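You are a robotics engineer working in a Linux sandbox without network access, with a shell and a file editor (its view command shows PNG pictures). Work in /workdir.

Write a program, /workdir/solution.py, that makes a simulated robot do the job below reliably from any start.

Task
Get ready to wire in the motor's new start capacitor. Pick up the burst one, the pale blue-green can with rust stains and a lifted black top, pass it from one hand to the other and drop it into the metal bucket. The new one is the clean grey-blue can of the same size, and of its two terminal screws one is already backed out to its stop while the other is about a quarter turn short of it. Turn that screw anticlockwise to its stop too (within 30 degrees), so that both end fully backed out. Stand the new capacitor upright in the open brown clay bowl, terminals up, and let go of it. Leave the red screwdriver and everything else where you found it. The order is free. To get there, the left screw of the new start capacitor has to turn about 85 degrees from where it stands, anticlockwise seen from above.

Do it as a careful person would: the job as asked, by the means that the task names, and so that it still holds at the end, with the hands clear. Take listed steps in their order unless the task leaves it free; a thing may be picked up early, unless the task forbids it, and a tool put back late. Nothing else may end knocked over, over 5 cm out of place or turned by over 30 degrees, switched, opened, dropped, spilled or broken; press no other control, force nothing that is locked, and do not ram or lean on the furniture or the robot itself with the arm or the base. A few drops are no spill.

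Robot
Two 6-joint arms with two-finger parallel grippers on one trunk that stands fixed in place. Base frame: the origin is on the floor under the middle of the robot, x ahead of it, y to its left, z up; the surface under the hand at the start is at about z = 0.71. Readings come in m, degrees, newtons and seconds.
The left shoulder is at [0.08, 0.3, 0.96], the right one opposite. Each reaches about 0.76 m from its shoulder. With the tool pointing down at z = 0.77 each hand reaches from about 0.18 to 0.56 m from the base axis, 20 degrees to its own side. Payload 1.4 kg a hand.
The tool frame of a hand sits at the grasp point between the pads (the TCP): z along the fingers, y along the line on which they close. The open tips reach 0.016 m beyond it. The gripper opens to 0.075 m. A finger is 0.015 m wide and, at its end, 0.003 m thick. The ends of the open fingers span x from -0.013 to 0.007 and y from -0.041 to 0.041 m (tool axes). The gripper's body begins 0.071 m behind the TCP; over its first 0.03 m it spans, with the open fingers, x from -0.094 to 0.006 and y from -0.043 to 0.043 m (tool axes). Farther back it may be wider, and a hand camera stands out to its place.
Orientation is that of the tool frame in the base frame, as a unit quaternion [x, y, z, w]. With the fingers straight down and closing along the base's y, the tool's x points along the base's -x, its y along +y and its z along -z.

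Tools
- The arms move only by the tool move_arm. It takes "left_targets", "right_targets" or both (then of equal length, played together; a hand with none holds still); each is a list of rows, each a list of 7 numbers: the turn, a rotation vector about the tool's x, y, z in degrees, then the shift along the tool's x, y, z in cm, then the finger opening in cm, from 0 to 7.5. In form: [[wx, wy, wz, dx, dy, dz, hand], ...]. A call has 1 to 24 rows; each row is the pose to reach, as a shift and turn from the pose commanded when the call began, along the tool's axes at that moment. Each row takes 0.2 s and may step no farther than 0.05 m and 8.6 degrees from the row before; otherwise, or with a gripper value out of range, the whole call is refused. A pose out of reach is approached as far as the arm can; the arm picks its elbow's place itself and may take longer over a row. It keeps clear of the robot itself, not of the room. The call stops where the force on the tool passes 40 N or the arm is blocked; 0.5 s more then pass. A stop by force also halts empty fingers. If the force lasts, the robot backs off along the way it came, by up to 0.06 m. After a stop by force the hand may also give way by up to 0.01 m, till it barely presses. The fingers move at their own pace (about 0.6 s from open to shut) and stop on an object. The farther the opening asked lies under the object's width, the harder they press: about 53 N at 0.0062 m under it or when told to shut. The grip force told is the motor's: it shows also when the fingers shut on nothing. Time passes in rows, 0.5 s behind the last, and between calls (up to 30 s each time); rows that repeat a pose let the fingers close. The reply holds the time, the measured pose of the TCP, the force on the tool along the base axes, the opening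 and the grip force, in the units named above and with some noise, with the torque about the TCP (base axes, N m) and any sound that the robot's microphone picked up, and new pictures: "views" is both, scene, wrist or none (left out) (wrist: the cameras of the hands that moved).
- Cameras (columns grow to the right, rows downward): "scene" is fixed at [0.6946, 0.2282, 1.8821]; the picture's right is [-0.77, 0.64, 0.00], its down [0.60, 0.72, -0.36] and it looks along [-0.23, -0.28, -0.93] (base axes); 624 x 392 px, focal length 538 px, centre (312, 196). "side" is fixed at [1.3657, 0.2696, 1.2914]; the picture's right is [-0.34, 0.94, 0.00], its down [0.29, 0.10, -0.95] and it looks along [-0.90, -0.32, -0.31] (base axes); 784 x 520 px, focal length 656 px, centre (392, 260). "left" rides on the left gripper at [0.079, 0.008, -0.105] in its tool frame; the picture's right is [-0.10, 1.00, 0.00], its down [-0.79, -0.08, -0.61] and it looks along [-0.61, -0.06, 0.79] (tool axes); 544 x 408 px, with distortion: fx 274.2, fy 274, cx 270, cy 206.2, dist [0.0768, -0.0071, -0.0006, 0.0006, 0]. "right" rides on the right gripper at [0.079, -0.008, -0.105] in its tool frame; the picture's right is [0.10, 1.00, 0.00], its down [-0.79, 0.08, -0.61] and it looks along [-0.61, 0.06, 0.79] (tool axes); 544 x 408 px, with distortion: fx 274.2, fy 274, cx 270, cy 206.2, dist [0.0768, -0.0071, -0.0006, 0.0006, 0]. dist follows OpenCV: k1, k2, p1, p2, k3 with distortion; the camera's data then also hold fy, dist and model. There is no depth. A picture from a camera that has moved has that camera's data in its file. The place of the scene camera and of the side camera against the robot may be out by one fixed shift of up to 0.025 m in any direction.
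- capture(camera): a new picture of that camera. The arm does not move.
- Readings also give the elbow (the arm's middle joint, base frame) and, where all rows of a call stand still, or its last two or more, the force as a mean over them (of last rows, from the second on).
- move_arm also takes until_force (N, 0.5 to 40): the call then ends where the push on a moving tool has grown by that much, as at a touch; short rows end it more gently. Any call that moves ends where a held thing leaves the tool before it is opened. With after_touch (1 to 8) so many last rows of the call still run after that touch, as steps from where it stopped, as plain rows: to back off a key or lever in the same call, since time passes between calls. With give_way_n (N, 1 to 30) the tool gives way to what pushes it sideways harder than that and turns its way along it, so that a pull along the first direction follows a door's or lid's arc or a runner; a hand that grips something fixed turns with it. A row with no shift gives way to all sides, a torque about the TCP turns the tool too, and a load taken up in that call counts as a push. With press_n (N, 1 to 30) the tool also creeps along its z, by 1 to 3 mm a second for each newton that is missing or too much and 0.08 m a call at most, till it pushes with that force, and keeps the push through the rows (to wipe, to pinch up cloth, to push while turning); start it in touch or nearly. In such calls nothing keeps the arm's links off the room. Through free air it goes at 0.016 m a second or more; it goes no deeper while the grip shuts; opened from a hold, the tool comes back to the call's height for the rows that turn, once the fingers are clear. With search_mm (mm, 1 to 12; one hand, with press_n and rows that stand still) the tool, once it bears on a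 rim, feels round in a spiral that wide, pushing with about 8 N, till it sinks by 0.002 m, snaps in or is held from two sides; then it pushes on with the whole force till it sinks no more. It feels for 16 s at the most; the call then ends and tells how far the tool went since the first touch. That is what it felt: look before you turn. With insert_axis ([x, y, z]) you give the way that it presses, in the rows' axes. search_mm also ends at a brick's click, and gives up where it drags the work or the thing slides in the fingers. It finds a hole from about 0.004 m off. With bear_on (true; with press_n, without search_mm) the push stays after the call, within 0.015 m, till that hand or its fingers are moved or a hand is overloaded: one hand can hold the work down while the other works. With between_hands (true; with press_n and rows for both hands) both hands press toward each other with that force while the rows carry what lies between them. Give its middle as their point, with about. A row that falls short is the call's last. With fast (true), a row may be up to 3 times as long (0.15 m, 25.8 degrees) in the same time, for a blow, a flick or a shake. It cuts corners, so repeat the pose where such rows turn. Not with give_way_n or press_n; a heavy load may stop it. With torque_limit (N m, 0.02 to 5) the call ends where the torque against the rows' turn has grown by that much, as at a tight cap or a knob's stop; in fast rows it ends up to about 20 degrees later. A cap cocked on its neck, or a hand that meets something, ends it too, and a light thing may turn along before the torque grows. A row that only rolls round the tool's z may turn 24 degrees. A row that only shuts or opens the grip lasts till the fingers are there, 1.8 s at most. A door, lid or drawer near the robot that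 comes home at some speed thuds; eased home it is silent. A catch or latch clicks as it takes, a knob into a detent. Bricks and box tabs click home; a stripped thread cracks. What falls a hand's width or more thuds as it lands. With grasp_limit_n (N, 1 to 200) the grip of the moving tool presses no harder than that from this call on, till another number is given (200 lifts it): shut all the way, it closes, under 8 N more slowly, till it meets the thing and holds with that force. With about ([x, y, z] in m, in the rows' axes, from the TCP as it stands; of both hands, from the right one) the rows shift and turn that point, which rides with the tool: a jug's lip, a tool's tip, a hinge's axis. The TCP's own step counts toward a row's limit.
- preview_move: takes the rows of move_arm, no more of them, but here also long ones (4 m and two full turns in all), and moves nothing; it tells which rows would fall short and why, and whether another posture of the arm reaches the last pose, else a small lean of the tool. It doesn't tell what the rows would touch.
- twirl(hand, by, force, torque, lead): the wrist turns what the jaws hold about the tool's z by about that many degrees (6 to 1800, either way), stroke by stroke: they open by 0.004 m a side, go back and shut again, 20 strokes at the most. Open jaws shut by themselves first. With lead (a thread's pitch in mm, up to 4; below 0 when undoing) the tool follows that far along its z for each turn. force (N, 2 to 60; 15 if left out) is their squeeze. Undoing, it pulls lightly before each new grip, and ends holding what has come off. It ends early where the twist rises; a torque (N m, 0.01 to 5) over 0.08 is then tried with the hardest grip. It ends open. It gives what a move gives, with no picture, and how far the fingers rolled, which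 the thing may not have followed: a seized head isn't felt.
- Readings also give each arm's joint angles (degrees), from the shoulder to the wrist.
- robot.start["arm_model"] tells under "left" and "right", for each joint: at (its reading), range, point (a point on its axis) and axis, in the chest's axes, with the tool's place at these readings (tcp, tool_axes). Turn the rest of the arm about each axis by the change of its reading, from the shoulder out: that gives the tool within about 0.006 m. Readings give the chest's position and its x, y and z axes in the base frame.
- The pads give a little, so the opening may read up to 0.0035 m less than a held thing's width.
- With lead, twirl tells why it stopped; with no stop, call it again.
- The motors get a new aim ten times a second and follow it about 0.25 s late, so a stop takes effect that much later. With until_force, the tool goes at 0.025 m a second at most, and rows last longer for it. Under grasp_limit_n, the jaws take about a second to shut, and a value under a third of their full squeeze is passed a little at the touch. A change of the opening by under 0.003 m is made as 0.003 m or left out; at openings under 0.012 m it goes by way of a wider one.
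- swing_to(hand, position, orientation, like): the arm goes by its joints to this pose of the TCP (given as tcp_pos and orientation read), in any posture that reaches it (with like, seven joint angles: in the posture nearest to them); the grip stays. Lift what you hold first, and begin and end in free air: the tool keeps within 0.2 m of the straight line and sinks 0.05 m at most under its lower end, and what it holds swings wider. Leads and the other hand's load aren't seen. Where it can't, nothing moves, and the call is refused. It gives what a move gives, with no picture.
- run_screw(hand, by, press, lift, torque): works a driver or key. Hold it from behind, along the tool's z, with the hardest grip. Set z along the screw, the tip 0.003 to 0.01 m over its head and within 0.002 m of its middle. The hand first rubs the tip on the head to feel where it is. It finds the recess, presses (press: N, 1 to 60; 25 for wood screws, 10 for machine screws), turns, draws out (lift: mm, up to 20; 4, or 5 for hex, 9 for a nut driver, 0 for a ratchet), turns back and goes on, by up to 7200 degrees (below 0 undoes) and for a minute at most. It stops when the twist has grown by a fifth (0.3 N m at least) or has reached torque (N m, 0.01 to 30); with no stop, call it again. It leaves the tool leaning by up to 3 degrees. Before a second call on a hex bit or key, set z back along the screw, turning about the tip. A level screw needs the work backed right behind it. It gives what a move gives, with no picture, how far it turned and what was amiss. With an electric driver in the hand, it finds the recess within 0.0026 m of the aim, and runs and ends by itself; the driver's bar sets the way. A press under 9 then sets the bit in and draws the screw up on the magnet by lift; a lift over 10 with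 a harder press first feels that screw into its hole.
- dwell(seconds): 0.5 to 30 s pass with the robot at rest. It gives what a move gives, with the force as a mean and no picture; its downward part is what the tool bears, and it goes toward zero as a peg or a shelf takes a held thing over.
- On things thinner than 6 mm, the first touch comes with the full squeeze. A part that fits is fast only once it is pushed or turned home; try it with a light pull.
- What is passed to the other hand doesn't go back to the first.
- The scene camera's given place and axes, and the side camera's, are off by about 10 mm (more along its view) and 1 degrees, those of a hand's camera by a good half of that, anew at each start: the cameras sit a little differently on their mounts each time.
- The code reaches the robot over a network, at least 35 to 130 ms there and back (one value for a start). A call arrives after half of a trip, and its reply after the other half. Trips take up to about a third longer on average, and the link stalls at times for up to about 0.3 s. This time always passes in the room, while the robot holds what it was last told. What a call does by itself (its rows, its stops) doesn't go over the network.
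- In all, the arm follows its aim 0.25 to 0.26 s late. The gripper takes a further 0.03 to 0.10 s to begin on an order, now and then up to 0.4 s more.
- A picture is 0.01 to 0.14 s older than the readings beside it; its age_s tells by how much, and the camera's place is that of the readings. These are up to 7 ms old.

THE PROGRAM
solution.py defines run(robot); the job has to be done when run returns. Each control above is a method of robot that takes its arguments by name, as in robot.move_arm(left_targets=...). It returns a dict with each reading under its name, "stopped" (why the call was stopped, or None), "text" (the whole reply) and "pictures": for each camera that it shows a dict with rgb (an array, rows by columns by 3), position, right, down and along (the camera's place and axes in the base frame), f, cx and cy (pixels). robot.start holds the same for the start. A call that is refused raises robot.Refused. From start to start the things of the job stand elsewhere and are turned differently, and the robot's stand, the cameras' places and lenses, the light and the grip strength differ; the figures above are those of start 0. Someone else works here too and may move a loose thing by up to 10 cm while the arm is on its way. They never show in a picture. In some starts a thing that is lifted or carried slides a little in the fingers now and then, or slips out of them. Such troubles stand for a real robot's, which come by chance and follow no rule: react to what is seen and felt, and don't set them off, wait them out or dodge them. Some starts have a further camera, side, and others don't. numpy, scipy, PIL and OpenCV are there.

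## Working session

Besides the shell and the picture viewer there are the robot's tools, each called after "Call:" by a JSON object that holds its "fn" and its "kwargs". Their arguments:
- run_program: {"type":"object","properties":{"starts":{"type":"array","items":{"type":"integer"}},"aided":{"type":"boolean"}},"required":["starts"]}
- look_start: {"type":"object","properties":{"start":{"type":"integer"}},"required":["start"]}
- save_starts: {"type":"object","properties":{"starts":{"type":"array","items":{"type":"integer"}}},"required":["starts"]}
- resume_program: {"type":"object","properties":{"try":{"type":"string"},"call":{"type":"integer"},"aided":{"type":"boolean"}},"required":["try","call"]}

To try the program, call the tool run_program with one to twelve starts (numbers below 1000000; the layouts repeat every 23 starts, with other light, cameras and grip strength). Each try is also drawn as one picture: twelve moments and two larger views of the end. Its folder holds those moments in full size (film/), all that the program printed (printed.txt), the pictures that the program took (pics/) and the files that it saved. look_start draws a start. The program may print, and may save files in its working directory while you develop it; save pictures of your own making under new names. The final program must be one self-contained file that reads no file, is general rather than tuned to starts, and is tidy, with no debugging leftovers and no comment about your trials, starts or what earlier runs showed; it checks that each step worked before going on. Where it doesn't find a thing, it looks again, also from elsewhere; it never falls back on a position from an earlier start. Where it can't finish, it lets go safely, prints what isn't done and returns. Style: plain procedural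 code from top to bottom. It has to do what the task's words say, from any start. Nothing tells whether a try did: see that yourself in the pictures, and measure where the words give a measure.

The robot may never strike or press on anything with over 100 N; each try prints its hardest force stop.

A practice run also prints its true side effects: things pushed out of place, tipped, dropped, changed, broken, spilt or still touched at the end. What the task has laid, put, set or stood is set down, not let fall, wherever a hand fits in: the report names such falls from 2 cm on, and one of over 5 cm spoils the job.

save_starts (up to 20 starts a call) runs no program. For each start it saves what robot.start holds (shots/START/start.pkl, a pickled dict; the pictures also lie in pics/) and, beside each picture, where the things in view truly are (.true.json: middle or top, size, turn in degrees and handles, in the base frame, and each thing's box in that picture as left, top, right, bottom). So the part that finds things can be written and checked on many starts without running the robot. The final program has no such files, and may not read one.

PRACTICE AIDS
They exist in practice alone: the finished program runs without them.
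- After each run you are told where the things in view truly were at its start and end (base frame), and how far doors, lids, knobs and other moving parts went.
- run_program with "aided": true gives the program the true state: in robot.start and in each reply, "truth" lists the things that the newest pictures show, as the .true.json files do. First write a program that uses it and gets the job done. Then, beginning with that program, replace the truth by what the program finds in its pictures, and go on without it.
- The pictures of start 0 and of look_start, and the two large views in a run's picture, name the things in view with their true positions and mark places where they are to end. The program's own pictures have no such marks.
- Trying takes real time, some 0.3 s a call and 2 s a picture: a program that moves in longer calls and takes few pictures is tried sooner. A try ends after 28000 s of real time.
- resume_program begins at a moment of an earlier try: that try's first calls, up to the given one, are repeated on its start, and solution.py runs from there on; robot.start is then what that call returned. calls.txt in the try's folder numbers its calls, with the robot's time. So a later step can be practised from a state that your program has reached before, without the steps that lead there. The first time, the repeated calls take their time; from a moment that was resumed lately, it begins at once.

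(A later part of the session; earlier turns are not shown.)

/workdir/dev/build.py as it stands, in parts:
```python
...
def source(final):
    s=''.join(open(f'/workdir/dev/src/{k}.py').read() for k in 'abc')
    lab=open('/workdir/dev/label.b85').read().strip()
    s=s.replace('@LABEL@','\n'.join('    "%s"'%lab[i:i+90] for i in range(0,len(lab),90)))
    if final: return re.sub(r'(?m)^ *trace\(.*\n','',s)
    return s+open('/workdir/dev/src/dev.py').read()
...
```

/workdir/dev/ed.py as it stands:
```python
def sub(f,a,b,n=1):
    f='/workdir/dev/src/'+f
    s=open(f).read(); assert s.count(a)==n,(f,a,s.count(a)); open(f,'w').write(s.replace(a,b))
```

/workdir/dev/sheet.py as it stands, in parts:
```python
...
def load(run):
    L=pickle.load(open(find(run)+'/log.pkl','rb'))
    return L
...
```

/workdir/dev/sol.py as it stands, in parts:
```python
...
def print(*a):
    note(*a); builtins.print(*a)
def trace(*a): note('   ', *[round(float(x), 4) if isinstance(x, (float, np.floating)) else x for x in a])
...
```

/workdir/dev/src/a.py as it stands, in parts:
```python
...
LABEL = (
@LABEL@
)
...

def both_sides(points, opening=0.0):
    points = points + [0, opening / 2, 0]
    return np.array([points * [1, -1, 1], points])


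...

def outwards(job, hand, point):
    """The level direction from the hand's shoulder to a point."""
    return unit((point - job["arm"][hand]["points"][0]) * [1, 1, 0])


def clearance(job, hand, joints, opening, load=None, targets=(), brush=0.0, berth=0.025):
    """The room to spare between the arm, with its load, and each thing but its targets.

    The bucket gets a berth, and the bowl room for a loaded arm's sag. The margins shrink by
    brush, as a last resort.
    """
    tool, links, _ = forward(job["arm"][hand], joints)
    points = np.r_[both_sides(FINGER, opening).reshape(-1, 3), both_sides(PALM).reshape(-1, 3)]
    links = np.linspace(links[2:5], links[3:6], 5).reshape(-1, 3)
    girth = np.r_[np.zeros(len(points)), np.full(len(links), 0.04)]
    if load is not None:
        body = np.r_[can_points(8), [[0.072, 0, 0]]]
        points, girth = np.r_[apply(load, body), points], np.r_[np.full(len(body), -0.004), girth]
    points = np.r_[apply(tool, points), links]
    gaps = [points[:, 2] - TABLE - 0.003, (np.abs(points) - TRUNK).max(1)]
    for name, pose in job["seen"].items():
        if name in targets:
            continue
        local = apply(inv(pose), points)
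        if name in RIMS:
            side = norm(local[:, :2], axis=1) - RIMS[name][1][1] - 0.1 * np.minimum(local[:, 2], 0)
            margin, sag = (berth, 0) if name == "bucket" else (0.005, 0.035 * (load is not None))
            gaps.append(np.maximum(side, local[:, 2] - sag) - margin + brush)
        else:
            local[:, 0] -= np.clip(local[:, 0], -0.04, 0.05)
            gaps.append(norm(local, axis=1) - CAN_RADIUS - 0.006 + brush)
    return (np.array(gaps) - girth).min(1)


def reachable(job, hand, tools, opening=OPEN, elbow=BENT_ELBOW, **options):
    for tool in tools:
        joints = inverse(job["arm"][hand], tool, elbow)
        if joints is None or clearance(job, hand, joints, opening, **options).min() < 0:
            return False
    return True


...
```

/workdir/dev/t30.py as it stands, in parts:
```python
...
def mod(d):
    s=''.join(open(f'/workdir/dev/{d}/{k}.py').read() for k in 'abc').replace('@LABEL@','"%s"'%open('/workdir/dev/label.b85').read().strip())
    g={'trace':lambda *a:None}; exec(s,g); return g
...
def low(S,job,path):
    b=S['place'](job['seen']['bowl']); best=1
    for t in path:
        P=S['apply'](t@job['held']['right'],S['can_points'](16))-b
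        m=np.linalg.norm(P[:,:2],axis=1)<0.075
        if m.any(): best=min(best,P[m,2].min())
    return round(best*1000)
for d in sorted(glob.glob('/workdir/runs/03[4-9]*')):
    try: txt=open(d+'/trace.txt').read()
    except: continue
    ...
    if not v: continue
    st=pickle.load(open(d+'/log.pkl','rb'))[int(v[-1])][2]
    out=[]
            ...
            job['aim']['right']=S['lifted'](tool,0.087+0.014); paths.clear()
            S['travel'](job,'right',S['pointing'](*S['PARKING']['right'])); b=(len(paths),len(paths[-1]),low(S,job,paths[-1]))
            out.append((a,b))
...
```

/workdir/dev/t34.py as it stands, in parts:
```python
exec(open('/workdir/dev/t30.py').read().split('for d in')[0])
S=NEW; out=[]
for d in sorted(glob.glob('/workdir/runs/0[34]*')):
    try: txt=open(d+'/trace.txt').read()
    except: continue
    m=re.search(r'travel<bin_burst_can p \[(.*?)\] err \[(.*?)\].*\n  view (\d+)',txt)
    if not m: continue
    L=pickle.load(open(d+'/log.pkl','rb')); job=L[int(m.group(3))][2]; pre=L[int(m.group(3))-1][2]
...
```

```bash
cd /workdir/dev && cat > t35.py <<'E'
exec(open('/workdir/dev/t30.py').read().split('for d in')[0])
import collections
src=''.join(open(f'/workdir/dev/src/{k}.py').read() for k in 'abc').replace('@LABEL@','"%s"'%open('/workdir/dev/label.b85').read().strip())
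cases=[]
for d in sorted(glob.glob('/workdir/runs/0[34]*')):
    try: txt=open(d+'/trace.txt').read()
    except: continue
    m=re.search(r'travel<bin_burst_can p \[(.*?)\] err \[(.*?)\].*\n  view (\d+)',txt)
    if not m: continue
    L=pickle.load(open(d+'/log.pkl','rb')); job=L[int(m.group(3))][2]; pre=L[int(m.group(3))-1][2]; pre['seen']=job['seen']; cases.append((d[-13:],pre))
for sag in (0,0.015,0.025):
    S={'trace':lambda *a:None}; exec(src.replace('(berth, 0) if',f'(berth, {sag}*(load is not None)) if'),S)
    C=collections.Counter(); lows=[]
    for name,pre in cases:
        job=pickle.loads(pickle.dumps(pre)); mouth=S['place'](job['seen']['bucket']); out=S['outwards'](job,'left',mouth); held=job['held']['left']
        ch=[(short,height,pitch) for short in (0,0.02,0.04) for height in (0.085,0.11,0.14) for pitch in range(15,91,15)]
        for c in ch:
            tool=S['pointing'](mouth-c[0]*out+S['UP']*c[1],S['heading'](out),c[2])@S['shifted'](-S['place'](held))
            if S['reachable'](job,'left',[tool,S['lifted'](tool,0.015)],load=held): break
        else: C['none']+=1; continue
        C[c[:2]]+=1; paths=[]
        S['follow']=lambda job,hand,path,*a,**k: paths.append(path)
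        try: S['travel'](job,'left',S['lifted'](tool,0.015))
        except RuntimeError as e: C[str(e)]+=1; continue
        best=1; C['rises',len(paths)-1]+=1
        for tt in paths[-1]:
            Q=np.r_[S['apply'](tt@held,S['can_points'](16)),S['apply'](tt,S['both_sides'](S['FINGER'],0.05).reshape(-1,3)),S['apply'](tt,S['both_sides'](S['PALM']).reshape(-1,3))]-mouth
            r=np.linalg.norm(Q[:,:2],axis=1); k=(r<0.15)&(r>0.12)
            if k.any(): best=min(best,Q[k,2].min())
        lows.append(round(1000*best))
    print(sag,dict(C),sorted(lows)[:8])
E
python3 t35.py
```

```text
0 {(0, 0.085): 26, ('rises', 0): 51, (0, 0.11): 26, ('rises', 4): 1} [43, 44, 45, 45, 47, 48, 48, 48]
0.015 {(0, 0.085): 10, ('rises', 0): 51, (0, 0.11): 42, ('rises', 4): 1} [59, 84, 84, 89, 89, 90, 90, 91]
0.025 {(0, 0.11): 20, ('rises', 0): 51, (0, 0.14): 32, ('rises', 4): 1} [69, 69, 71, 72, 72, 74, 75, 78]
```

```bash
cd /workdir/dev && python3 - <<'E'
from ed import sub
sub('a.py','''    The bucket gets a berth, and the bowl room for a loaded arm's sag. The margins shrink by
    brush, as a last resort.
''','''    The bucket gets a berth, and a loaded arm gets room to sag over a rim. The margins shrink by
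    brush, as a last resort.
''')
sub('a.py','''            margin, sag = (berth, 0) if name == "bucket" else (0.005, 0.035 * (load is not None))
            gaps.append(np.maximum(side, local[:, 2] - sag) - margin + brush)
''','''            margin, sag = (berth, 0.015) if name == "bucket" else (0.005, 0.035)
            gaps.append(np.maximum(side, local[:, 2] - sag * (load is not None)) - margin + brush)
''')
E
cd .. && python3 dev/build.py && awk 'length>100' dev/src/[abc].py
```

```text
1670 lines
```

Call:
{"fn": "run_program", "kwargs": {"starts": [5013,5014,5015,5016,5017,5018,5019,5020,5021,5022,5023,5031]}}

```text
start 5013: the program ran to its end; ended at 257 s after 165 calls; force stops 0; side effects: none; picture: runs/042_start5013/film.png
truly, at the start (base frame, m): burst start capacitor middle [0.561, -0.19, 0.735], turned -90.0 degrees; metal bucket middle [0.569, 0.337, 0.84], turned -28.0 degrees; new start capacitor middle [0.579, -0.05, 0.735], turned -90.0 degrees; clay bowl middle [0.785, -0.061, 0.748], turned 27.0 degrees; red screwdriver middle [0.552, -0.397, 0.723], turned -90.0 degrees; metal bucket handle middle [0.525, 0.256, 0.945], turned to 93.0 degrees (shut 93.0, open -93.0)
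truly, at the end (base frame, m): burst start capacitor middle [0.549, 0.312, 0.739], turned -71.0 degrees; metal bucket middle [0.571, 0.338, 0.84], turned -28.0 degrees; new start capacitor middle [0.778, -0.058, 0.776], turned -66.0 degrees; clay bowl middle [0.785, -0.061, 0.748], turned 26.0 degrees; red screwdriver middle [0.552, -0.397, 0.723], turned -90.0 degrees; metal bucket handle middle [0.527, 0.256, 0.945], turned to 93.0 degrees (shut 93.0, open -93.0)
truly, parts that move: metal bucket handle turns from 93 (shut) to -93 (open) degrees: 93 at the start, 93 to 93 on the way, 93 at the end; right screw of the new start capacitor turns from 0 (shut) to 1200 (open) degrees: 1200 at the start, 1200 to 1200 on the way, 1200 at the end; left screw of the new start capacitor turns from 0 (shut) to 1200 (open) degrees: 1110 at the start, 1110 to 1200 on the way, 1200 at the end
Done: the burst capacitor is in the bucket
Done: the new capacitor's left screw is backed out
Done: the new capacitor stands in the bowl

start 5014: the program ran to its end; ended at 268 s after 175 calls; force stops 0; side effects: none; picture: runs/042_start5014/film.png
truly, at the start (base frame, m): burst start capacitor middle [0.511, -0.24, 0.735], turned -90.0 degrees; metal bucket middle [0.538, 0.163, 0.84], turned 149.0 degrees; new start capacitor middle [0.529, -0.1, 0.735], turned -90.0 degrees; clay bowl middle [0.769, -0.229, 0.748], turned 94.0 degrees; red screwdriver middle [0.502, -0.447, 0.723], turned -90.0 degrees; metal bucket handle middle [0.586, 0.242, 0.945], turned to 93.0 degrees (shut 93.0, open -93.0)
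truly, at the end (base frame, m): burst start capacitor middle [0.561, 0.222, 0.739], turned -115.0 degrees; metal bucket middle [0.543, 0.161, 0.84], turned 149.0 degrees; left screw of the new start capacitor middle [0.766, -0.223, 0.829], turned to 1200.0 degrees (shut 0.0, open 1200.0); new start capacitor middle [0.77, -0.233, 0.776], turned -84.0 degrees; clay bowl middle [0.769, -0.229, 0.748], turned 94.0 degrees; red screwdriver middle [0.502, -0.447, 0.723], turned -90.0 degrees; metal bucket handle middle [0.591, 0.241, 0.945], turned to 93.0 degrees (shut 93.0, open -93.0)
truly, parts that move: metal bucket handle turns from 93 (shut) to -93 (open) degrees: 93 at the start, 93 to 93 on the way, 93 at the end; right screw of the new start capacitor turns from 0 (shut) to 1200 (open) degrees: 1200 at the start, 1200 to 1200 on the way, 1200 at the end; left screw of the new start capacitor turns from 0 (shut) to 1200 (open) degrees: 1110 at the start, 1108.7 to 1200 on the way, 1200 at the end; blue reset button slides from 0 (shut) to 6 (open) mm: -0 at the start, -0 to -0 on the way, -0 at the end; green start button slides from 0 (shut) to 6 (open) mm: -0 at the start, -0 to -0 on the way, -0 at the end
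Done: the burst capacitor is in the bucket
Done: the new capacitor's left screw is backed out
Done: the new capacitor stands in the bowl

start 5015: the program ran to its end; ended at 237 s after 162 calls; force stops 0; side effects: none; picture: runs/042_start5015/film.png
truly, at the start (base frame, m): burst start capacitor middle [0.511, -0.19, 0.735], turned -90.0 degrees; metal bucket middle [0.654, 0.366, 0.841], turned 28.0 degrees; left screw of the new start capacitor middle [0.583, -0.04, 0.737], turned to 1110.0 degrees (shut 0.0, open 1200.0); new start capacitor middle [0.529, -0.05, 0.735], turned -90.0 degrees; clay bowl middle [0.775, -0.154, 0.748], turned -62.0 degrees; red screwdriver middle [0.502, -0.397, 0.723], turned -90.0 degrees; metal bucket handle middle [0.697, 0.284, 0.946], turned to 93.0 degrees (shut 93.0, open -93.0); right screw of the new start capacitor middle [0.583, -0.059, 0.737], turned to 1200.0 degrees (shut 0.0, open 1200.0)
truly, at the end (base frame, m): burst start capacitor middle [0.698, 0.376, 0.739], turned -77.0 degrees; metal bucket middle [0.662, 0.368, 0.841], turned 28.0 degrees; new start capacitor middle [0.774, -0.151, 0.776], turned -78.0 degrees; clay bowl middle [0.775, -0.154, 0.748], turned -62.0 degrees; red screwdriver middle [0.502, -0.397, 0.723], turned -90.0 degrees
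truly, parts that move: left screw of the new start capacitor turns from 0 (shut) to 1200 (open) degrees: 1110 at the start, 1109.9 to 1200 on the way, 1200 at the end; metal bucket handle turns from 93 (shut) to -93 (open) degrees: 93 at the start, 93 to 93 on the way, 93 at the end; right screw of the new start capacitor turns from 0 (shut) to 1200 (open) degrees: 1200 at the start, 1200 to 1200 on the way, 1200 at the end
Done: the burst capacitor is in the bucket
Done: the new capacitor's left screw is backed out
Done: the new capacitor stands in the bowl

start 5016: the program ran to its end; ended at 272 s after 174 calls; force stops 0; side effects: none; picture: runs/042_start5016/film.png
truly, at the start (base frame, m): burst start capacitor middle [0.511, -0.14, 0.735], turned -90.0 degrees; metal bucket middle [0.567, 0.432, 0.84], turned -130.0 degrees; new start capacitor middle [0.529, 0.0, 0.735], turned -90.0 degrees; clay bowl middle [0.77, -0.095, 0.748], turned 135.0 degrees; red screwdriver middle [0.502, -0.347, 0.723], turned -90.0 degrees; metal bucket handle middle [0.496, 0.492, 0.945], turned to 93.0 degrees (shut 93.0, open -93.0); left screw of the burst start capacitor middle [0.567, -0.13, 0.736], turned to 300.0 degrees (shut 0.0, open 1200.0); right screw of the new start capacitor middle [0.583, -0.009, 0.737], turned to 1200.0 degrees (shut 0.0, open 1200.0)
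truly, at the end (base frame, m): burst start capacitor middle [0.603, 0.398, 0.739], turned 123.0 degrees; metal bucket middle [0.569, 0.434, 0.84], turned -130.0 degrees; new start capacitor middle [0.767, -0.092, 0.776], turned -93.0 degrees; clay bowl middle [0.77, -0.095, 0.748], turned 135.0 degrees; metal bucket handle middle [0.498, 0.493, 0.945], turned to 93.0 degrees (shut 93.0, open -93.0); red screwdriver middle [0.502, -0.347, 0.723], turned -90.0 degrees
truly, parts that move: metal bucket handle turns from 93 (shut) to -93 (open) degrees: 93 at the start, 93 to 93 on the way, 93 at the end; left screw of the burst start capacitor turns from 0 (shut) to 1200 (open) degrees: 300 at the start, 300 to 300 on the way, 300 at the end; right screw of the new start capacitor turns from 0 (shut) to 1200 (open) degrees: 1200 at the start, 1200 to 1200 on the way, 1200 at the end; blue reset button slides from 0 (shut) to 6 (open) mm: -0 at the start, -0 to -0 on the way, -0 at the end; green start button slides from 0 (shut) to 6 (open) mm: -0 at the start, -0 to -0 on the way, -0 at the end; left screw of the new start capacitor turns from 0 (shut) to 1200 (open) degrees: 1110 at the start, 1110 to 1200 on the way, 1200 at the end; meter dial turns from 0 (shut) to 135 (open) degrees: 0 at the start, 0 to 0 on the way, 0 at the end
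Done: the burst capacitor is in the bucket
Done: the new capacitor's left screw is backed out
Done: the new capacitor stands in the bowl

start 5017: the program ran to its end; ended at 248 s after 168 calls; force stops 0; side effects: none; picture: runs/042_start5017/film.png
truly, at the start (base frame, m): burst start capacitor middle [0.511, -0.24, 0.735], turned -90.0 degrees; metal bucket middle [0.46, 0.212, 0.84], turned -154.0 degrees; new start capacitor middle [0.529, -0.1, 0.735], turned -90.0 degrees; clay bowl middle [0.732, -0.254, 0.748], turned -147.0 degrees; metal bucket handle middle [0.419, 0.295, 0.945], turned to 93.0 degrees (shut 93.0, open -93.0); red screwdriver middle [0.502, -0.447, 0.723], turned -90.0 degrees
truly, at the end (base frame, m): burst start capacitor middle [0.533, 0.226, 0.775], turned -94.0 degrees; metal bucket middle [0.46, 0.212, 0.84], turned -154.0 degrees; left screw of the new start capacitor middle [0.731, -0.248, 0.829], turned to 1200.0 degrees (shut 0.0, open 1200.0); new start capacitor middle [0.734, -0.257, 0.776], turned -86.0 degrees; clay bowl middle [0.732, -0.254, 0.748], turned -147.0 degrees; metal bucket handle middle [0.419, 0.295, 0.945], turned to 93.0 degrees (shut 93.0, open -93.0); red screwdriver middle [0.502, -0.447, 0.723], turned -90.0 degrees
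truly, parts that move: metal bucket handle turns from 93 (shut) to -93 (open) degrees: 93 at the start, 93 to 93 on the way, 93 at the end; blue reset button slides from 0 (shut) to 6 (open) mm: -0 at the start, -0 to -0 on the way, -0 at the end; green start button slides from 0 (shut) to 6 (open) mm: -0 at the start, -0 to -0 on the way, -0 at the end; red stop button slides from 0 (shut) to 6 (open) mm: -0 at the start, -0 to -0 on the way, -0 at the end; right screw of the new start capacitor turns from 0 (shut) to 1200 (open) degrees: 1200 at the start, 1200 to 1200 on the way, 1200 at the end; left screw of the new start capacitor turns from 0 (shut) to 1200 (open) degrees: 1110 at the start, 1109.8 to 1200 on the way, 1200 at the end
Done: the burst capacitor is in the bucket
Done: the new capacitor's left screw is backed out
Done: the new capacitor stands in the bowl

start 5018: the program ran to its end; ended at 252 s after 170 calls; force stops 0; side effects: none; picture: runs/042_start5018/film.png
truly, at the start (base frame, m): burst start capacitor middle [0.511, -0.14, 0.735], turned -90.0 degrees; metal bucket middle [0.473, 0.268, 0.84], turned 69.0 degrees; new start capacitor middle [0.529, 0.0, 0.735], turned -90.0 degrees; clay bowl middle [0.735, -0.14, 0.748], turned 171.0 degrees; metal bucket handle middle [0.559, 0.234, 0.945], turned to 93.0 degrees (shut 93.0, open -93.0); red screwdriver middle [0.502, -0.347, 0.723], turned -90.0 degrees; right screw of the new start capacitor middle [0.583, -0.009, 0.737], turned to 1200.0 degrees (shut 0.0, open 1200.0)
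truly, at the end (base frame, m): burst start capacitor middle [0.536, 0.27, 0.775], turned -130.0 degrees; metal bucket middle [0.473, 0.268, 0.84], turned 69.0 degrees; new start capacitor middle [0.735, -0.137, 0.776], turned -76.0 degrees; clay bowl middle [0.735, -0.14, 0.748], turned 171.0 degrees; red screwdriver middle [0.502, -0.347, 0.723], turned -90.0 degrees; metal bucket handle middle [0.56, 0.234, 0.945], turned to 93.0 degrees (shut 93.0, open -93.0)
truly, parts that move: metal bucket handle turns from 93 (shut) to -93 (open) degrees: 93 at the start, 93 to 93 on the way, 93 at the end; right screw of the new start capacitor turns from 0 (shut) to 1200 (open) degrees: 1200 at the start, 1200 to 1200 on the way, 1200 at the end; left screw of the new start capacitor turns from 0 (shut) to 1200 (open) degrees: 1110 at the start, 1109.9 to 1200 on the way, 1200 at the end; blue reset button slides from 0 (shut) to 6 (open) mm: -0 at the start, -0 to -0 on the way, -0 at the end; green start button slides from 0 (shut) to 6 (open) mm: -0 at the start, -0 to -0 on the way, -0 at the end; red stop button slides from 0 (shut) to 6 (open) mm: -0 at the start, -0 to -0 on the way, -0 at the end
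Done: the burst capacitor is in the bucket
Done: the new capacitor's left screw is backed out
Done: the new capacitor stands in the bowl

start 5019: the program ran to its end; ended at 264 s after 180 calls; force stops 0; side effects: none; picture: runs/042_start5019/film.png
truly, at the start (base frame, m): burst start capacitor middle [0.511, -0.24, 0.735], turned -90.0 degrees; metal bucket middle [0.702, 0.129, 0.84], turned 161.0 degrees; new start capacitor middle [0.529, -0.1, 0.735], turned -90.0 degrees; clay bowl middle [0.726, -0.142, 0.748], turned 19.0 degrees; red screwdriver middle [0.502, -0.447, 0.723], turned -90.0 degrees; metal bucket handle middle [0.732, 0.217, 0.945], turned to 93.0 degrees (shut 93.0, open -93.0)
truly, at the end (base frame, m): burst start capacitor middle [0.73, 0.153, 0.739], turned -68.0 degrees; metal bucket middle [0.703, 0.129, 0.84], turned 161.0 degrees; left screw of the new start capacitor middle [0.723, -0.148, 0.829], turned to 1200.0 degrees (shut 0.0, open 1200.0); new start capacitor middle [0.731, -0.155, 0.776], turned -56.0 degrees; clay bowl middle [0.726, -0.142, 0.748], turned 19.0 degrees; red screwdriver middle [0.502, -0.447, 0.723], turned -90.0 degrees
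truly, parts that move: metal bucket handle turns from 93 (shut) to -93 (open) degrees: 93 at the start, 93 to 93 on the way, 93 at the end; right screw of the new start capacitor turns from 0 (shut) to 1200 (open) degrees: 1200 at the start, 1200 to 1200 on the way, 1200 at the end; left screw of the burst start capacitor turns from 0 (shut) to 1200 (open) degrees: 300 at the start, 300 to 300 on the way, 300 at the end; left screw of the new start capacitor turns from 0 (shut) to 1200 (open) degrees: 1110 at the start, 1110 to 1200 on the way, 1200 at the end
bin_burst_can: the can isn't where it was
Done: the burst capacitor is in the bucket
Done: the new capacitor's left screw is backed out
Done: the new capacitor stands in the bowl

start 5020: the program ran to its end; ended at 263 s after 180 calls; force stops 0; side effects: none; picture: runs/042_start5020/film.png
truly, at the start (base frame, m): burst start capacitor middle [0.511, -0.24, 0.735], turned -90.0 degrees; metal bucket middle [0.6, 0.248, 0.84], turned 112.0 degrees; new start capacitor middle [0.529, -0.1, 0.735], turned -90.0 degrees; clay bowl middle [0.725, -0.048, 0.748], turned 139.0 degrees; red screwdriver middle [0.502, -0.447, 0.723], turned -90.0 degrees; metal bucket handle middle [0.686, 0.282, 0.945], turned to 93.0 degrees (shut 93.0, open -93.0)
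truly, at the end (base frame, m): burst start capacitor middle [0.635, 0.215, 0.739], turned 120.0 degrees; metal bucket middle [0.602, 0.249, 0.84], turned 112.0 degrees; new start capacitor middle [0.731, -0.045, 0.776], turned -62.0 degrees; clay bowl middle [0.725, -0.048, 0.748], turned 139.0 degrees; red screwdriver middle [0.502, -0.447, 0.723], turned -90.0 degrees
truly, parts that move: metal bucket handle turns from 93 (shut) to -93 (open) degrees: 93 at the start, 93 to 93 on the way, 93 at the end; right screw of the new start capacitor turns from 0 (shut) to 1200 (open) degrees: 1200 at the start, 1200 to 1200 on the way, 1200 at the end; left screw of the new start capacitor turns from 0 (shut) to 1200 (open) degrees: 1110 at the start, 1109.7 to 1200 on the way, 1200 at the end; left screw of the burst start capacitor turns from 0 (shut) to 1200 (open) degrees: 300 at the start, 300 to 300 on the way, 300 at the end; right screw of the burst start capacitor turns from 0 (shut) to 1200 (open) degrees: 300 at the start, 300 to 300 on the way, 300 at the end
bin_burst_can: the can isn't where it was
Done: the burst capacitor is in the bucket
Done: the new capacitor's left screw is backed out
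Done: the new capacitor stands in the bowl

start 5021: the program ran to its end; ended at 245 s after 165 calls; force stops 0; side effects: none; picture: runs/042_start5021/film.png
truly, at the start (base frame, m): burst start capacitor middle [0.511, -0.19, 0.735], turned -90.0 degrees; metal bucket middle [0.605, 0.174, 0.84], turned 22.0 degrees; new start capacitor middle [0.529, -0.05, 0.735], turned -90.0 degrees; clay bowl middle [0.7, -0.213, 0.748], turned 18.0 degrees; red screwdriver middle [0.502, -0.397, 0.723], turned -90.0 degrees; right screw of the new start capacitor middle [0.583, -0.059, 0.737], turned to 1200.0 degrees (shut 0.0, open 1200.0); metal bucket handle middle [0.64, 0.088, 0.945], turned to 93.0 degrees (shut 93.0, open -93.0)
truly, at the end (base frame, m): burst start capacitor middle [0.625, 0.167, 0.739], turned -96.0 degrees; metal bucket middle [0.607, 0.174, 0.84], turned 22.0 degrees; left screw of the new start capacitor middle [0.705, -0.2, 0.829], turned to 1200.0 degrees (shut 0.0, open 1200.0); new start capacitor middle [0.705, -0.21, 0.776], turned -102.0 degrees; clay bowl middle [0.7, -0.213, 0.748], turned 18.0 degrees; red screwdriver middle [0.502, -0.397, 0.723], turned -90.0 degrees; right screw of the new start capacitor middle [0.701, -0.219, 0.829], turned to 1200.0 degrees (shut 0.0, open 1200.0)
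truly, parts that move: right screw of the new start capacitor turns from 0 (shut) to 1200 (open) degrees: 1200 at the start, 1200 to 1200 on the way, 1200 at the end; metal bucket handle turns from 93 (shut) to -93 (open) degrees: 93 at the start, 93 to 93 on the way, 93 at the end; left screw of the new start capacitor turns from 0 (shut) to 1200 (open) degrees: 1110 at the start, 1110 to 1200 on the way, 1200 at the end; left screw of the burst start capacitor turns from 0 (shut) to 1200 (open) degrees: 300 at the start, 300 to 300 on the way, 300 at the end; blue reset button slides from 0 (shut) to 6 (open) mm: -0 at the start, -0 to -0 on the way, -0 at the end; red stop button slides from 0 (shut) to 6 (open) mm: -0 at the start, -0 to -0 on the way, -0 at the end
Done: the burst capacitor is in the bucket
Done: the new capacitor's left screw is backed out
Done: the new capacitor stands in the bowl

start 5022: the program ran to its end; ended at 256 s after 169 calls; force stops 0; side effects: none; picture: runs/042_start5022/film.png
truly, at the start (base frame, m): burst start capacitor middle [0.511, -0.19, 0.735], turned -90.0 degrees; metal bucket middle [0.585, 0.342, 0.84], turned 155.0 degrees; new start capacitor middle [0.529, -0.05, 0.735], turned -90.0 degrees; clay bowl middle [0.755, -0.16, 0.748], turned 144.0 degrees; red screwdriver middle [0.502, -0.397, 0.723], turned -90.0 degrees; right screw of the new start capacitor middle [0.583, -0.059, 0.737], turned to 1200.0 degrees (shut 0.0, open 1200.0); metal bucket handle middle [0.624, 0.426, 0.945], turned to 93.0 degrees (shut 93.0, open -93.0)
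truly, at the end (base frame, m): burst start capacitor middle [0.585, 0.404, 0.739], turned -93.0 degrees; metal bucket middle [0.588, 0.342, 0.84], turned 155.0 degrees; new start capacitor middle [0.755, -0.164, 0.776], turned -79.0 degrees; clay bowl middle [0.755, -0.16, 0.748], turned 144.0 degrees; red screwdriver middle [0.502, -0.397, 0.723], turned -90.0 degrees; metal bucket handle middle [0.627, 0.426, 0.945], turned to 93.0 degrees (shut 93.0, open -93.0)
truly, parts that move: right screw of the new start capacitor turns from 0 (shut) to 1200 (open) degrees: 1200 at the start, 1200 to 1200 on the way, 1200 at the end; metal bucket handle turns from 93 (shut) to -93 (open) degrees: 93 at the start, 93 to 93 on the way, 93 at the end; green start button slides from 0 (shut) to 6 (open) mm: -0 at the start, -0 to -0 on the way, -0 at the end; left screw of the new start capacitor turns from 0 (shut) to 1200 (open) degrees: 1110 at the start, 1109.7 to 1200 on the way, 1200 at the end; blue reset button slides from 0 (shut) to 6 (open) mm: -0 at the start, -0 to -0 on the way, -0 at the end
Done: the burst capacitor is in the bucket
Done: the new capacitor's left screw is backed out
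Done: the new capacitor stands in the bowl

start 5023: the program ran to its end; ended at 265 s after 183 calls; force stops 0; side effects: none; picture: runs/042_start5023/film.png
truly, at the start (base frame, m): burst start capacitor middle [0.511, -0.24, 0.735], turned -90.0 degrees; metal bucket middle [0.631, 0.252, 0.84], turned 8.0 degrees; left screw of the new start capacitor middle [0.583, -0.09, 0.737], turned to 1110.0 degrees (shut 0.0, open 1200.0); new start capacitor middle [0.529, -0.1, 0.735], turned -90.0 degrees; clay bowl middle [0.665, -0.224, 0.748], turned 3.0 degrees; red screwdriver middle [0.502, -0.447, 0.723], turned -90.0 degrees; metal bucket handle middle [0.644, 0.16, 0.945], turned to 93.0 degrees (shut 93.0, open -93.0)
truly, at the end (base frame, m): burst start capacitor middle [0.64, 0.253, 0.739], turned -92.0 degrees; metal bucket middle [0.634, 0.252, 0.84], turned 8.0 degrees; left screw of the new start capacitor middle [0.662, -0.211, 0.829], turned to 1200.0 degrees (shut 0.0, open 1200.0); new start capacitor middle [0.665, -0.22, 0.776], turned -83.0 degrees; clay bowl middle [0.665, -0.224, 0.748], turned 3.0 degrees; red screwdriver middle [0.502, -0.447, 0.723], turned -90.0 degrees; right screw of the new start capacitor middle [0.664, -0.23, 0.829], turned to 1200.0 degrees (shut 0.0, open 1200.0)
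truly, parts that move: left screw of the new start capacitor turns from 0 (shut) to 1200 (open) degrees: 1110 at the start, 1109.9 to 1200 on the way, 1200 at the end; metal bucket handle turns from 93 (shut) to -93 (open) degrees: 93 at the start, 93 to 93 on the way, 93 at the end; right screw of the new start capacitor turns from 0 (shut) to 1200 (open) degrees: 1200 at the start, 1200 to 1200 on the way, 1200 at the end; left screw of the burst start capacitor turns from 0 (shut) to 1200 (open) degrees: 300 at the start, 300 to 300 on the way, 300 at the end; blue reset button slides from 0 (shut) to 6 (open) mm: -0 at the start, -0 to -0 on the way, -0 at the end; green start button slides from 0 (shut) to 6 (open) mm: -0 at the start, -0 to -0 on the way, -0 at the end; red stop button slides from 0 (shut) to 6 (open) mm: -0 at the start, -0 to -0 on the way, -0 at the end
bin_burst_can: the can isn't where it was
Done: the burst capacitor is in the bucket
Done: the new capacitor's left screw is backed out
Done: the new capacitor stands in the bowl

start 5031: the program ran to its end; ended at 254 s after 162 calls; force stops 0; side effects: none; picture: runs/042_start5031/film.png
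truly, at the start (base frame, m): burst start capacitor middle [0.561, -0.24, 0.735], turned -90.0 degrees; metal bucket middle [0.612, 0.209, 0.84], turned -41.0 degrees; new start capacitor middle [0.579, -0.1, 0.735], turned -90.0 degrees; clay bowl middle [0.818, -0.227, 0.748], turned 56.0 degrees; red screwdriver middle [0.552, -0.447, 0.723], turned -90.0 degrees; metal bucket handle middle [0.551, 0.139, 0.945], turned to 93.0 degrees (shut 93.0, open -93.0)
truly, at the end (base frame, m): burst start capacitor middle [0.629, 0.15, 0.739], turned 106.0 degrees; metal bucket middle [0.615, 0.209, 0.84], turned -41.0 degrees; new start capacitor middle [0.814, -0.226, 0.776], turned -64.0 degrees; clay bowl middle [0.818, -0.227, 0.748], turned 56.0 degrees; red screwdriver middle [0.552, -0.447, 0.723], turned -90.0 degrees
truly, parts that move: metal bucket handle turns from 93 (shut) to -93 (open) degrees: 93 at the start, 93 to 93 on the way, 93 at the end; right screw of the new start capacitor turns from 0 (shut) to 1200 (open) degrees: 1200 at the start, 1200 to 1200 on the way, 1200 at the end; left screw of the burst start capacitor turns from 0 (shut) to 1200 (open) degrees: 300 at the start, 300 to 300 on the way, 300 at the end; right screw of the burst start capacitor turns from 0 (shut) to 1200 (open) degrees: 300 at the start, 300 to 300 on the way, 300 at the end; left screw of the new start capacitor turns from 0 (shut) to 1200 (open) degrees: 1110 at the start, 1109.8 to 1200 on the way, 1200 at the end; blue reset button slides from 0 (shut) to 6 (open) mm: -0 at the start, -0 to -0 on the way, -0 at the end; green start button slides from 0 (shut) to 6 (open) mm: -0 at the start, -0 to -0 on the way, -0 at the end; red stop button slides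 from 0 (shut) to 6 (open) mm: -0 at the start, -0 to -0 on the way, -0 at the end
Done: the burst capacitor is in the bucket
Done: the new capacitor's left screw is backed out
Done: the new capacitor stands in the bowl
```

View /workdir/runs/042_start5015/film.png

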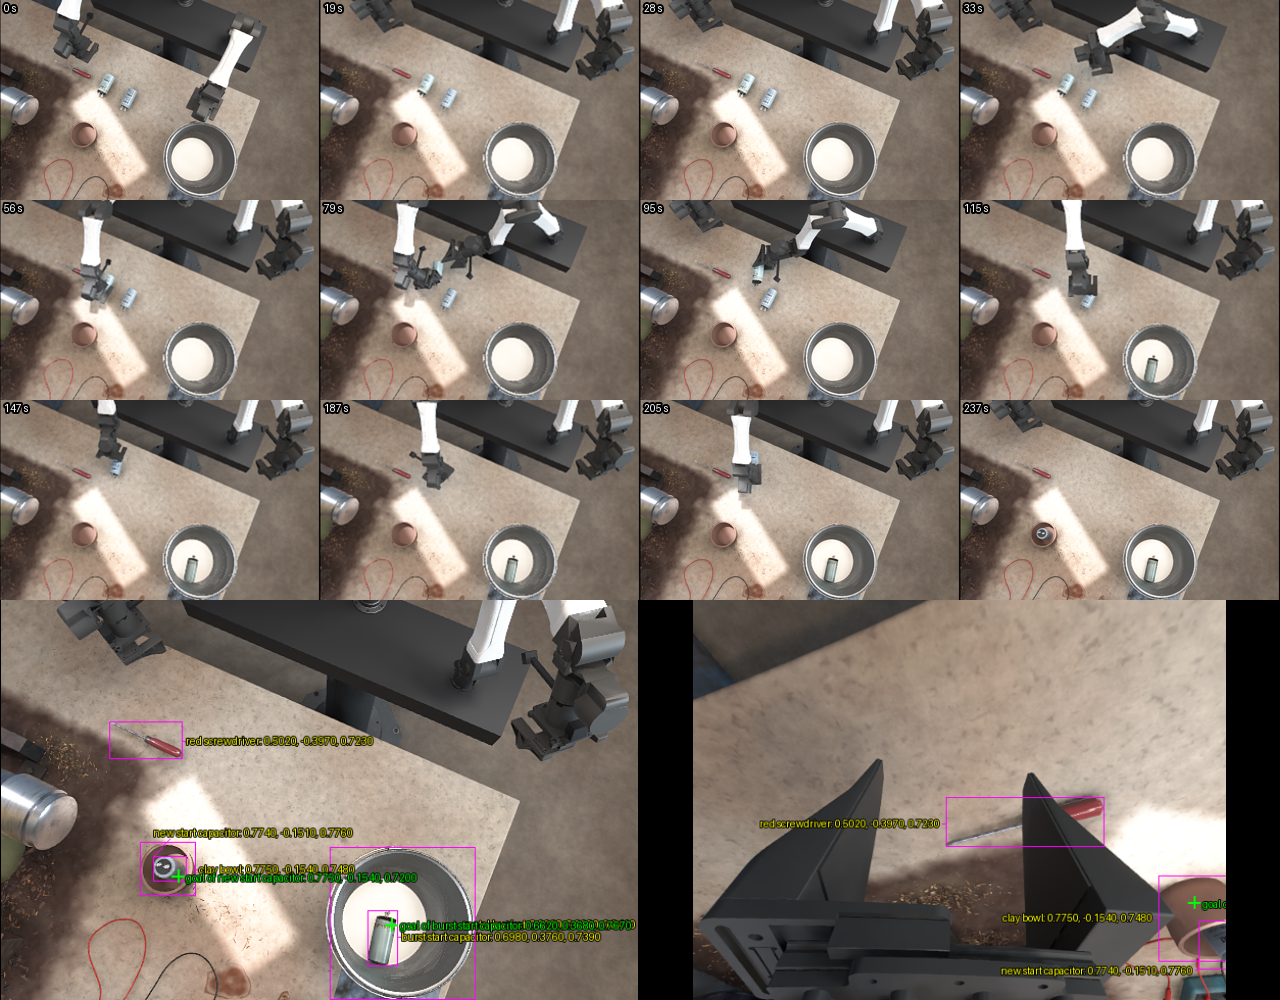

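```bash
cd /workdir && sed -n 1,330p dev/src/b.py
```

```text
# ---------------------------------------------------------------- cameras

def camera_pose(picture):
    return frame(picture["position"], [picture["right"], picture["down"], picture["along"]])


def project(cam, points):
    local = apply(inv(cam["pose"]), points)
    x, y = np.moveaxis(np.clip(local[..., :2] / np.maximum(local[..., 2:], 1e-3), -2, 2), -1, 0)
    k1, k2, p1, p2, k3 = cam["distortion"]
    r = x * x + y * y
    gain = 1 + r * (k1 + r * (k2 + r * k3))
    return cam["centre"] + cam["focal"] * np.stack(
        [x * gain + 2 * p1 * x * y + p2 * (r + 2 * x * x),
         y * gain + 2 * p2 * x * y + p1 * (r + 2 * y * y)], -1)


def sample(image, pixels):
    pixels = pixels.astype(np.float32)
    return cv2.remap(image, pixels[..., 0], pixels[..., 1], cv2.INTER_LINEAR, borderValue=0)


def visible(cam, pixels):
    return sample(cam["clear"], pixels) > 0.99


def cover(cam, points, margin, value=0):
    """Mark the part of the picture that these points span as hidden."""
    hull = cv2.convexHull(project(cam, points).round().astype(np.int32))
    cv2.fillConvexPoly(cam["clear"], hull, value)
    cv2.polylines(cam["clear"], [hull], True, value, 2 * int(margin) + 1)


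def view(job, name):
    """A new picture with its corrected camera, and the robot's own parts marked as hidden."""
    picture = job["robot"].capture(camera=name)["pictures"][name]
    rgb = np.asarray(picture["rgb"], np.float32)
    cam = {"pose": camera_pose(picture), "rgb": rgb, "log": np.log(rgb + 12),
           "clear": np.ones(rgb.shape[:2], np.float32),
           "focal": np.array([picture["f"], picture.get("fy", picture["f"])]),
           "centre": np.array([picture["cx"], picture["cy"]]),
           "distortion": picture.get("dist", np.zeros(5))}
    if name in HANDS:
        tool = cam["tool"] = cam["pose"] @ inv(job["mount"][name])
        cam["pose"] = shifted(tool[:3, :3] @ job["offset"][name]) @ cam["pose"]
        for finger in both_sides(FINGER, opening_of(job, name)):
            cover(cam, apply(tool, finger), 4)
        cam["clear"][int(project(cam, apply(tool, np.array([0.006, 0, -0.06])))[1]):] = 0
        return cam
    cam["pose"] = shifted(job["offset"][name]) @ cam["pose"]
    scale = cam["focal"][0] / (place(cam["pose"])[2] - 1.0)
    for hand in HANDS:
        tool, links, _ = forward(job["arm"][hand], joint_angles(job, hand))
        for k in range(1, 5):
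            cover(cam, links[k:k + 2], 0.05 * scale)
        for part in (both_sides(FINGER, opening_of(job, hand)), both_sides(PALM)):
            cover(cam, apply(tool, part.reshape(-1, 3)), 0.008 * scale)
        if job["held"][hand] is not None:
            cover(cam, apply(tool @ job["held"][hand], can_points(8)), 0.005 * scale)
    return cam


def find_fingertip(shade, pixel, span):
    """The topmost point of the dark finger within span of this pixel."""
    zoom = 4
    x, y = np.maximum(np.round(pixel).astype(int) - span, 0)
    window = cv2.resize(shade[y:y + 2 * span + 24, x:x + 2 * span], None, fx=zoom, fy=zoom,
                        interpolation=cv2.INTER_CUBIC)
    dark = window <= (1 + np.percentile(window, 3)) / 2
    _, parts, sizes, _ = cv2.connectedComponentsWithStats(dark.astype(np.uint8))
    rows, columns = np.nonzero(parts == sizes[1:, cv2.CC_STAT_AREA].argmax() + 1)
    top = rows < rows.min() + 2 * zoom
    return np.array([x, y]) + (np.array([columns[top].mean(), rows[top].mean()]) + 0.5) / zoom - 0.5


def calibrate(job, hand):
    """Find where the hand's camera really sits, from the fingertips at two openings."""
    for spot in BARE_SPOTS[hand]:
        tool = pointing(spot, heading(outwards(job, hand, spot)), 0)
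        if not reachable(job, hand, [tool]):
            continue
        travel(job, hand, tool)
        shots = []
        for opening in (OPEN, 0.016):
            tips = both_sides(FINGERTIP, set_grip(job, hand, opening))
            cam = view(job, hand)
            shots.append((cam, apply(cam["tool"], tips), cam["rgb"].mean(2) + 5))
        set_grip(job, hand, OPEN)
        found, shift = [], 0
        for (cam, tips, grey), (_, _, other), span in zip(shots, shots[::-1], (45, 16)):
            change = grey / other / np.median((grey / other)[:140])
            shade = np.minimum(np.maximum(change, grey / np.median(grey[100:150])), 1)
            expected = project(cam, tips)
            found.append([find_fingertip(shade, pixel + shift, span) for pixel in expected])
            shift = np.mean(found[-1] - expected, 0)

        def miss(x):
            return np.ravel([project(dict(cam, pose=shifted(cam["tool"][:3, :3] @ x[:3] / 1000)
                                          @ cam["pose"] @ turned(UP * x[3])), tips) - pixels
                             for (cam, tips, _), pixels in zip(shots, found)])

        fit = least_squares(miss, np.zeros(4))
        trace("calibrate", hand, fit.x, fit.fun)
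        if np.abs(fit.fun).max() < 1.2 and norm(fit.x[:3]) < 35:
            job["offset"][hand] = job["offset"][hand] + fit.x[:3] / 1000
            return
    raise RuntimeError(f"the {hand} camera can't make out its fingertips")


# ---------------------------------------------------------------- fitting shapes to pictures

def vertex(before, at, after):
    """Where the parabola through three samples peaks, from the middle one."""
    return np.clip(0.5 * (before - after) / np.minimum(before - 2 * at + after, -1e-6), -1, 1)


def normals(pixels):
    along = unit(np.roll(pixels, -1, 0) - np.roll(pixels, 1, 0))
    return np.c_[along[:, 1], -along[:, 0]]


def find_edges(cam, pixels, across, span, blue, contrast):
    """The best edge within span pixels across each point: its place, if found, if in sight.

    An edge scores by how much bluer its inside is and by its plain contrast, with these weights.
    """
    steps = np.arange(-span - 2, span + 2.1, 0.5)
    lines = pixels[:, None] + steps[:, None] * across[:, None]
    along = across[:, None, ::-1] * [1, -1]
    colours = sum(sample(cam["log"], lines + k * along) for k in (-1.5, -0.5, 0.5, 1.5)) / 4
    colours = (colours[:, :-2] + colours[:, 1:-1] + colours[:, 2:]) / 3
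    change = colours[:, :-4] - colours[:, 4:]
    clear = visible(cam, lines)
    score = blue * (change[..., 2] - change[..., 0]) + contrast * norm(change, axis=2).clip(0, 1)
    score *= clear[:, :-6] & clear[:, 6:]
    best = (score * np.exp(-0.2 * (steps[3:-3] / span) ** 2)).argmax(1).clip(1, score.shape[1] - 2)
    before, at, after = (score[np.arange(len(best)), best + k] for k in (-1, 0, 1))
    offset = steps[best + 3] + 0.5 * vertex(before, at, after)
    in_sight = clear[:, np.abs(steps) < 2.6].all(1)
    return pixels + offset[:, None] * across, in_sight & (at > 0.04), in_sight


def adjust(cam, pose, points, pixels, across, slack):
    """Move the pose so that its points fall on the pixels, measured along across."""
    def moved(x):
        return shifted(x[:3] / 100) @ pose @ turned(x[3:] * 6)

    def miss(x):
        return ((project(cam, apply(moved(x), points)) - pixels) * across).sum(1)

    x = np.zeros(6)
    rates = np.array([miss(probe / 100) - miss(x) for probe in np.eye(6)]).T * 100
    for _ in range(8):
        off = miss(x)
        weighted = rates.T / (slack ** 2 + off ** 2)
        x -= np.linalg.solve(weighted @ rates + np.eye(6), weighted @ off + x)
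    return moved(x), np.abs(miss(x))


def can_outline(cam, can):
    """Points of the can that lie on its outline, their pixels and the outward directions."""
    points = can_points(72)
    local = apply(inv(cam["pose"]) @ can, points)
    flat = local[:, :2] / np.maximum(local[:, 2:], 1e-3)
    hull = cv2.convexHull(flat.astype(np.float32), returnPoints=False)[:, 0]
    corners = points[np.r_[hull, hull[0]]]
    way = np.r_[0, np.cumsum(norm(np.diff(corners, axis=0), axis=1))]
    even = np.linspace(0, way[-1], 120, endpoint=False)
    points = np.stack([np.interp(even, way, corners[:, k]) for k in range(3)], 1)
    pixels = project(cam, apply(can, points))
    return points, pixels, normals(pixels)


def fit_outline(cam, can, spans):
    """Fit the can to its outline. Gives its pose and the share of the outline that agrees."""
    for span in spans:
        points, pixels, across = can_outline(cam, can)
        edges, found, in_sight = find_edges(cam, pixels, across, span, 1, 0.12 if span < 8 else 0)
        if found.sum() < 20:
            return can, 0
        can, miss = adjust(cam, can, points[found], edges[found], across[found], max(span / 4, 0.7))
    return can, (miss < 1.2).sum() / max(in_sight.sum(), 50)


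def best_fit(cam, can):
    """Fit the outline from close by and from afar, and give the best fit."""
    fits = [fit_outline(cam, can, (6, 3, 2))]
    if fits[0][1] < 0.9:
        fits += [fit_outline(cam, can @ shifted([x, 0, 0]), (20, 12, 6, 3, 2))
                 for x in (0, -0.014, 0.014)]
    return max(fits, key=lambda fit: fit[1])


def steadied(cam, before, fitted):
    """The fitted pose; but a can seen end-on doesn't show its axis, only where that end is."""
    facing = unit(place(cam["pose"]) - place(before)) @ before[:3, 0]
    end = np.array([np.sign(facing) * CAN_HALF, 0, 0])
    shift = apply(fitted, end) - apply(before, end)
    return fitted if abs(facing) < 0.92 else shifted(shift) @ before


def fit_rim(cam, pose, radii):
    """Fit a rim's two edges. Gives its pose and the share of them that agrees."""
    points = np.concatenate([circle(radius, 60) for radius in radii])
    for span in (3, 3, 2, 2):
        pixels = project(cam, apply(pose, points))
        across = np.r_[normals(pixels[:60]), normals(pixels[60:])]
        edges, found, in_sight = find_edges(cam, pixels, across, span, 0, 0.6)
        if found.sum() < 30:
            return pose, 0
        pose, miss = adjust(cam, pose, points[found], edges[found], across[found], 0.7)
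    return pose, (miss < 0.8).sum() / max(in_sight.sum(), 80)


def label_ink():
    """The whole label, unrolled: rows run round the can, columns along it."""
    packed = np.frombuffer(zlib.decompress(base64.b85decode(LABEL)), np.uint8)
    block = ((packed[:, None] >> np.array([6, 4, 2, 0])) & 3).reshape(96, 76).astype(np.float32)
    first, second, upper = (np.pad(block / 3, ((0, 0), (k, 78 - k))) for k in (0, 1, 78))
    return cv2.GaussianBlur((first + second) / 2 + upper, (0, 0), 0.7)


def label_point(row, column):
    angle, x = np.broadcast_arrays((row - 47.5) * LABEL_ARC, LABEL_START + LABEL_CELL * column)
    return np.stack([x, CAN_RADIUS * np.sin(angle), CAN_RADIUS * np.cos(angle)], -1)


def unroll(cam, can, rows, columns):
    """The ink seen on the can's side, over the label and so many cells beyond; where it's seen."""
    points = label_point(np.arange(-rows, 96 + rows)[:, None], np.arange(-columns, 154 + columns))
    pixels = project(cam, apply(can, points))
    eye = place(inv(can) @ cam["pose"])
    facing = (unit(points * [0, 1, 1]) * unit(eye - points)).sum(-1)
    seen = (facing > 0.3) & visible(cam, pixels) & (np.abs(points[..., 0] + 0.0035) < 0.042)
    grey = sample(cam["rgb"], pixels)[..., 1]
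    paper = cv2.morphologyEx(cv2.blur(grey, (2, 2)), cv2.MORPH_CLOSE, np.ones((1, 23)))
    return np.clip(1 - grey / (cv2.blur(paper, (15, 1)) + 5), 0, 1) * seen, seen


def match_label(cam, can, label):
    """Look for the label all round the can. Gives the best likeness and the pose that it means."""
    rows, columns = 157, 24
    ink, seen = unroll(cam, can, rows, columns)
    ink, label = cv2.GaussianBlur(ink, (0, 0), 1.3) * seen, cv2.GaussianBlur(label, (0, 0), 1.3)
    seen, ones = seen.astype(np.float32), np.ones_like(label)

    def sums(a, b):
        return cv2.matchTemplate(a, b, cv2.TM_CCORR)

    count, a, b = sums(seen, ones) + 1, sums(ink, ones), sums(seen, label)
    spread = (sums(ink * ink, ones) - a * a / count) * (sums(seen, label * label) - b * b / count)
    likeness = (sums(ink, label) - a * b / count) / np.sqrt(np.maximum(spread, 1))
    likeness *= np.sqrt(np.clip(count / 4000, 0, 1))
    row, column = np.unravel_index(likeness.argmax(), likeness.shape)
    return likeness[row, column], (can @ shifted([(column - columns) * LABEL_CELL, 0, 0])
                                   @ turned([np.degrees((rows - row) * LABEL_ARC), 0, 0]))


def label_marks(cam, can, label, span):
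    """Points of the label and the pixels where the print round them is found."""
    ink, seen = unroll(cam, can, span, span)
    points, found, size = [], [], 24
    for row, column in itertools.product(range(0, 73, 12), range(0, 131, 13)):
        patch = label[row:row + size, column:column + size]
        if patch.std() < 0.06 or seen[row + span:, column + span:][:size, :size].mean() < 0.99:
            continue
        window = ink[row:row + size + 2 * span, column:column + size + 2 * span]
        score = cv2.matchTemplate(window, patch, cv2.TM_CCOEFF_NORMED)
        i, j = np.unravel_index(score.argmax(), score.shape)
        if score[i, j] > 0.55 and 0 < i < 2 * span and 0 < j < 2 * span:
            middle = np.array([row, column]) + (size - 1) / 2
            off = [i + vertex(*score[i - 1:i + 2, j]), j + vertex(*score[i, j - 1:j + 2])]
            points.append(label_point(*middle))
            found.append(label_point(*(middle + off - span)))
    return np.reshape(points, (-1, 3)), project(cam, apply(can, np.reshape(found, (-1, 3))))


def read_label(cam, can):
    """The new can's exact pose from its label, either way round, or None if it doesn't show."""
    label = label_ink()
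    likeness, can = max((match_label(cam, can @ turned(UP * flip), label) for flip in (0, 180)),
                        key=lambda match: match[0])
    if likeness < 0.55:
        trace("label unlike", likeness)
        return None
    for span in (6, 4, 3):
        marks, pixels = label_marks(cam, can, label, span)
        if len(marks) < 12:
            trace("label few marks", likeness, len(marks))
            return None
        points, outline, across = can_outline(cam, can)
        edges, found, _ = find_edges(cam, outline, across, 3, 1, 0.12)
        can, miss = adjust(cam, can, np.r_[marks, marks, points[found]],
                           np.r_[pixels, pixels, edges[found]],
                           np.r_[np.repeat(np.eye(2), len(marks), 0), 0.3 * across[found]], 0.3)
    trace("label", likeness, len(marks), np.median(miss[:2 * len(marks)]))
    return can if np.median(miss[:2 * len(marks)]) < 0.2 else None


def without_label(cam, can):
    """The can's pose with its label turned away.

    The end with the terminals is the uneven one, and print at one edge shows the way to the label.
    """
    eye = place(cam["pose"]) - place(can)
    can = frame_along(place(can), can[:3, 0] * np.sign(can[:3, 0] @ eye), eye)
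    end = np.array([circle(radius, 16)[:, ::-1] + [x, 0, 0]
                    for radius in (0.004, 0.008, 0.012) for x in (0.05, 0.054, 0.058)])
    pixels = project(cam, apply(can, end))
    greys = sample(cam["log"], pixels).mean(2)[visible(cam, pixels)]
    trace("end", len(greys), np.ptp(np.percentile(greys, (5, 90))) if len(greys) else 0)
    if len(greys) < 50 or np.ptp(np.percentile(greys, (5, 90))) < 0.55:
        can = can @ turned(UP * 180)
    inked = (unroll(cam, can, 16, 0)[0] > 0.15).sum(1)
    trace("inked", inked[:64].sum(), inked[64:].sum())
    return can @ turned([120 if inked[:64].sum() > inked[64:].sum() + 25 else -120, 0, 0])


def slot_angle(cam, can):
    """How far the left screw's slot is from lying along the can, and how clearly it shows."""
    angles = np.arange(-90, 90, 5)
    strip = sheet(np.linspace(-0.0024, 0.0024, 9), np.arange(-8, 9) * 0.0003, 0)
    depths = []
    for angle in angles:
        points = apply(can @ shifted(LEFT_SCREW) @ turned(UP * angle), strip)
        grey = sample(cam["log"], project(cam, points)).mean(2)
        depths.append(np.percentile((grey[:-8] + grey[8:]) / 2 - grey[4:-4], 30, axis=1).max())
    return angles[np.argmax(depths)], max(depths)
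```

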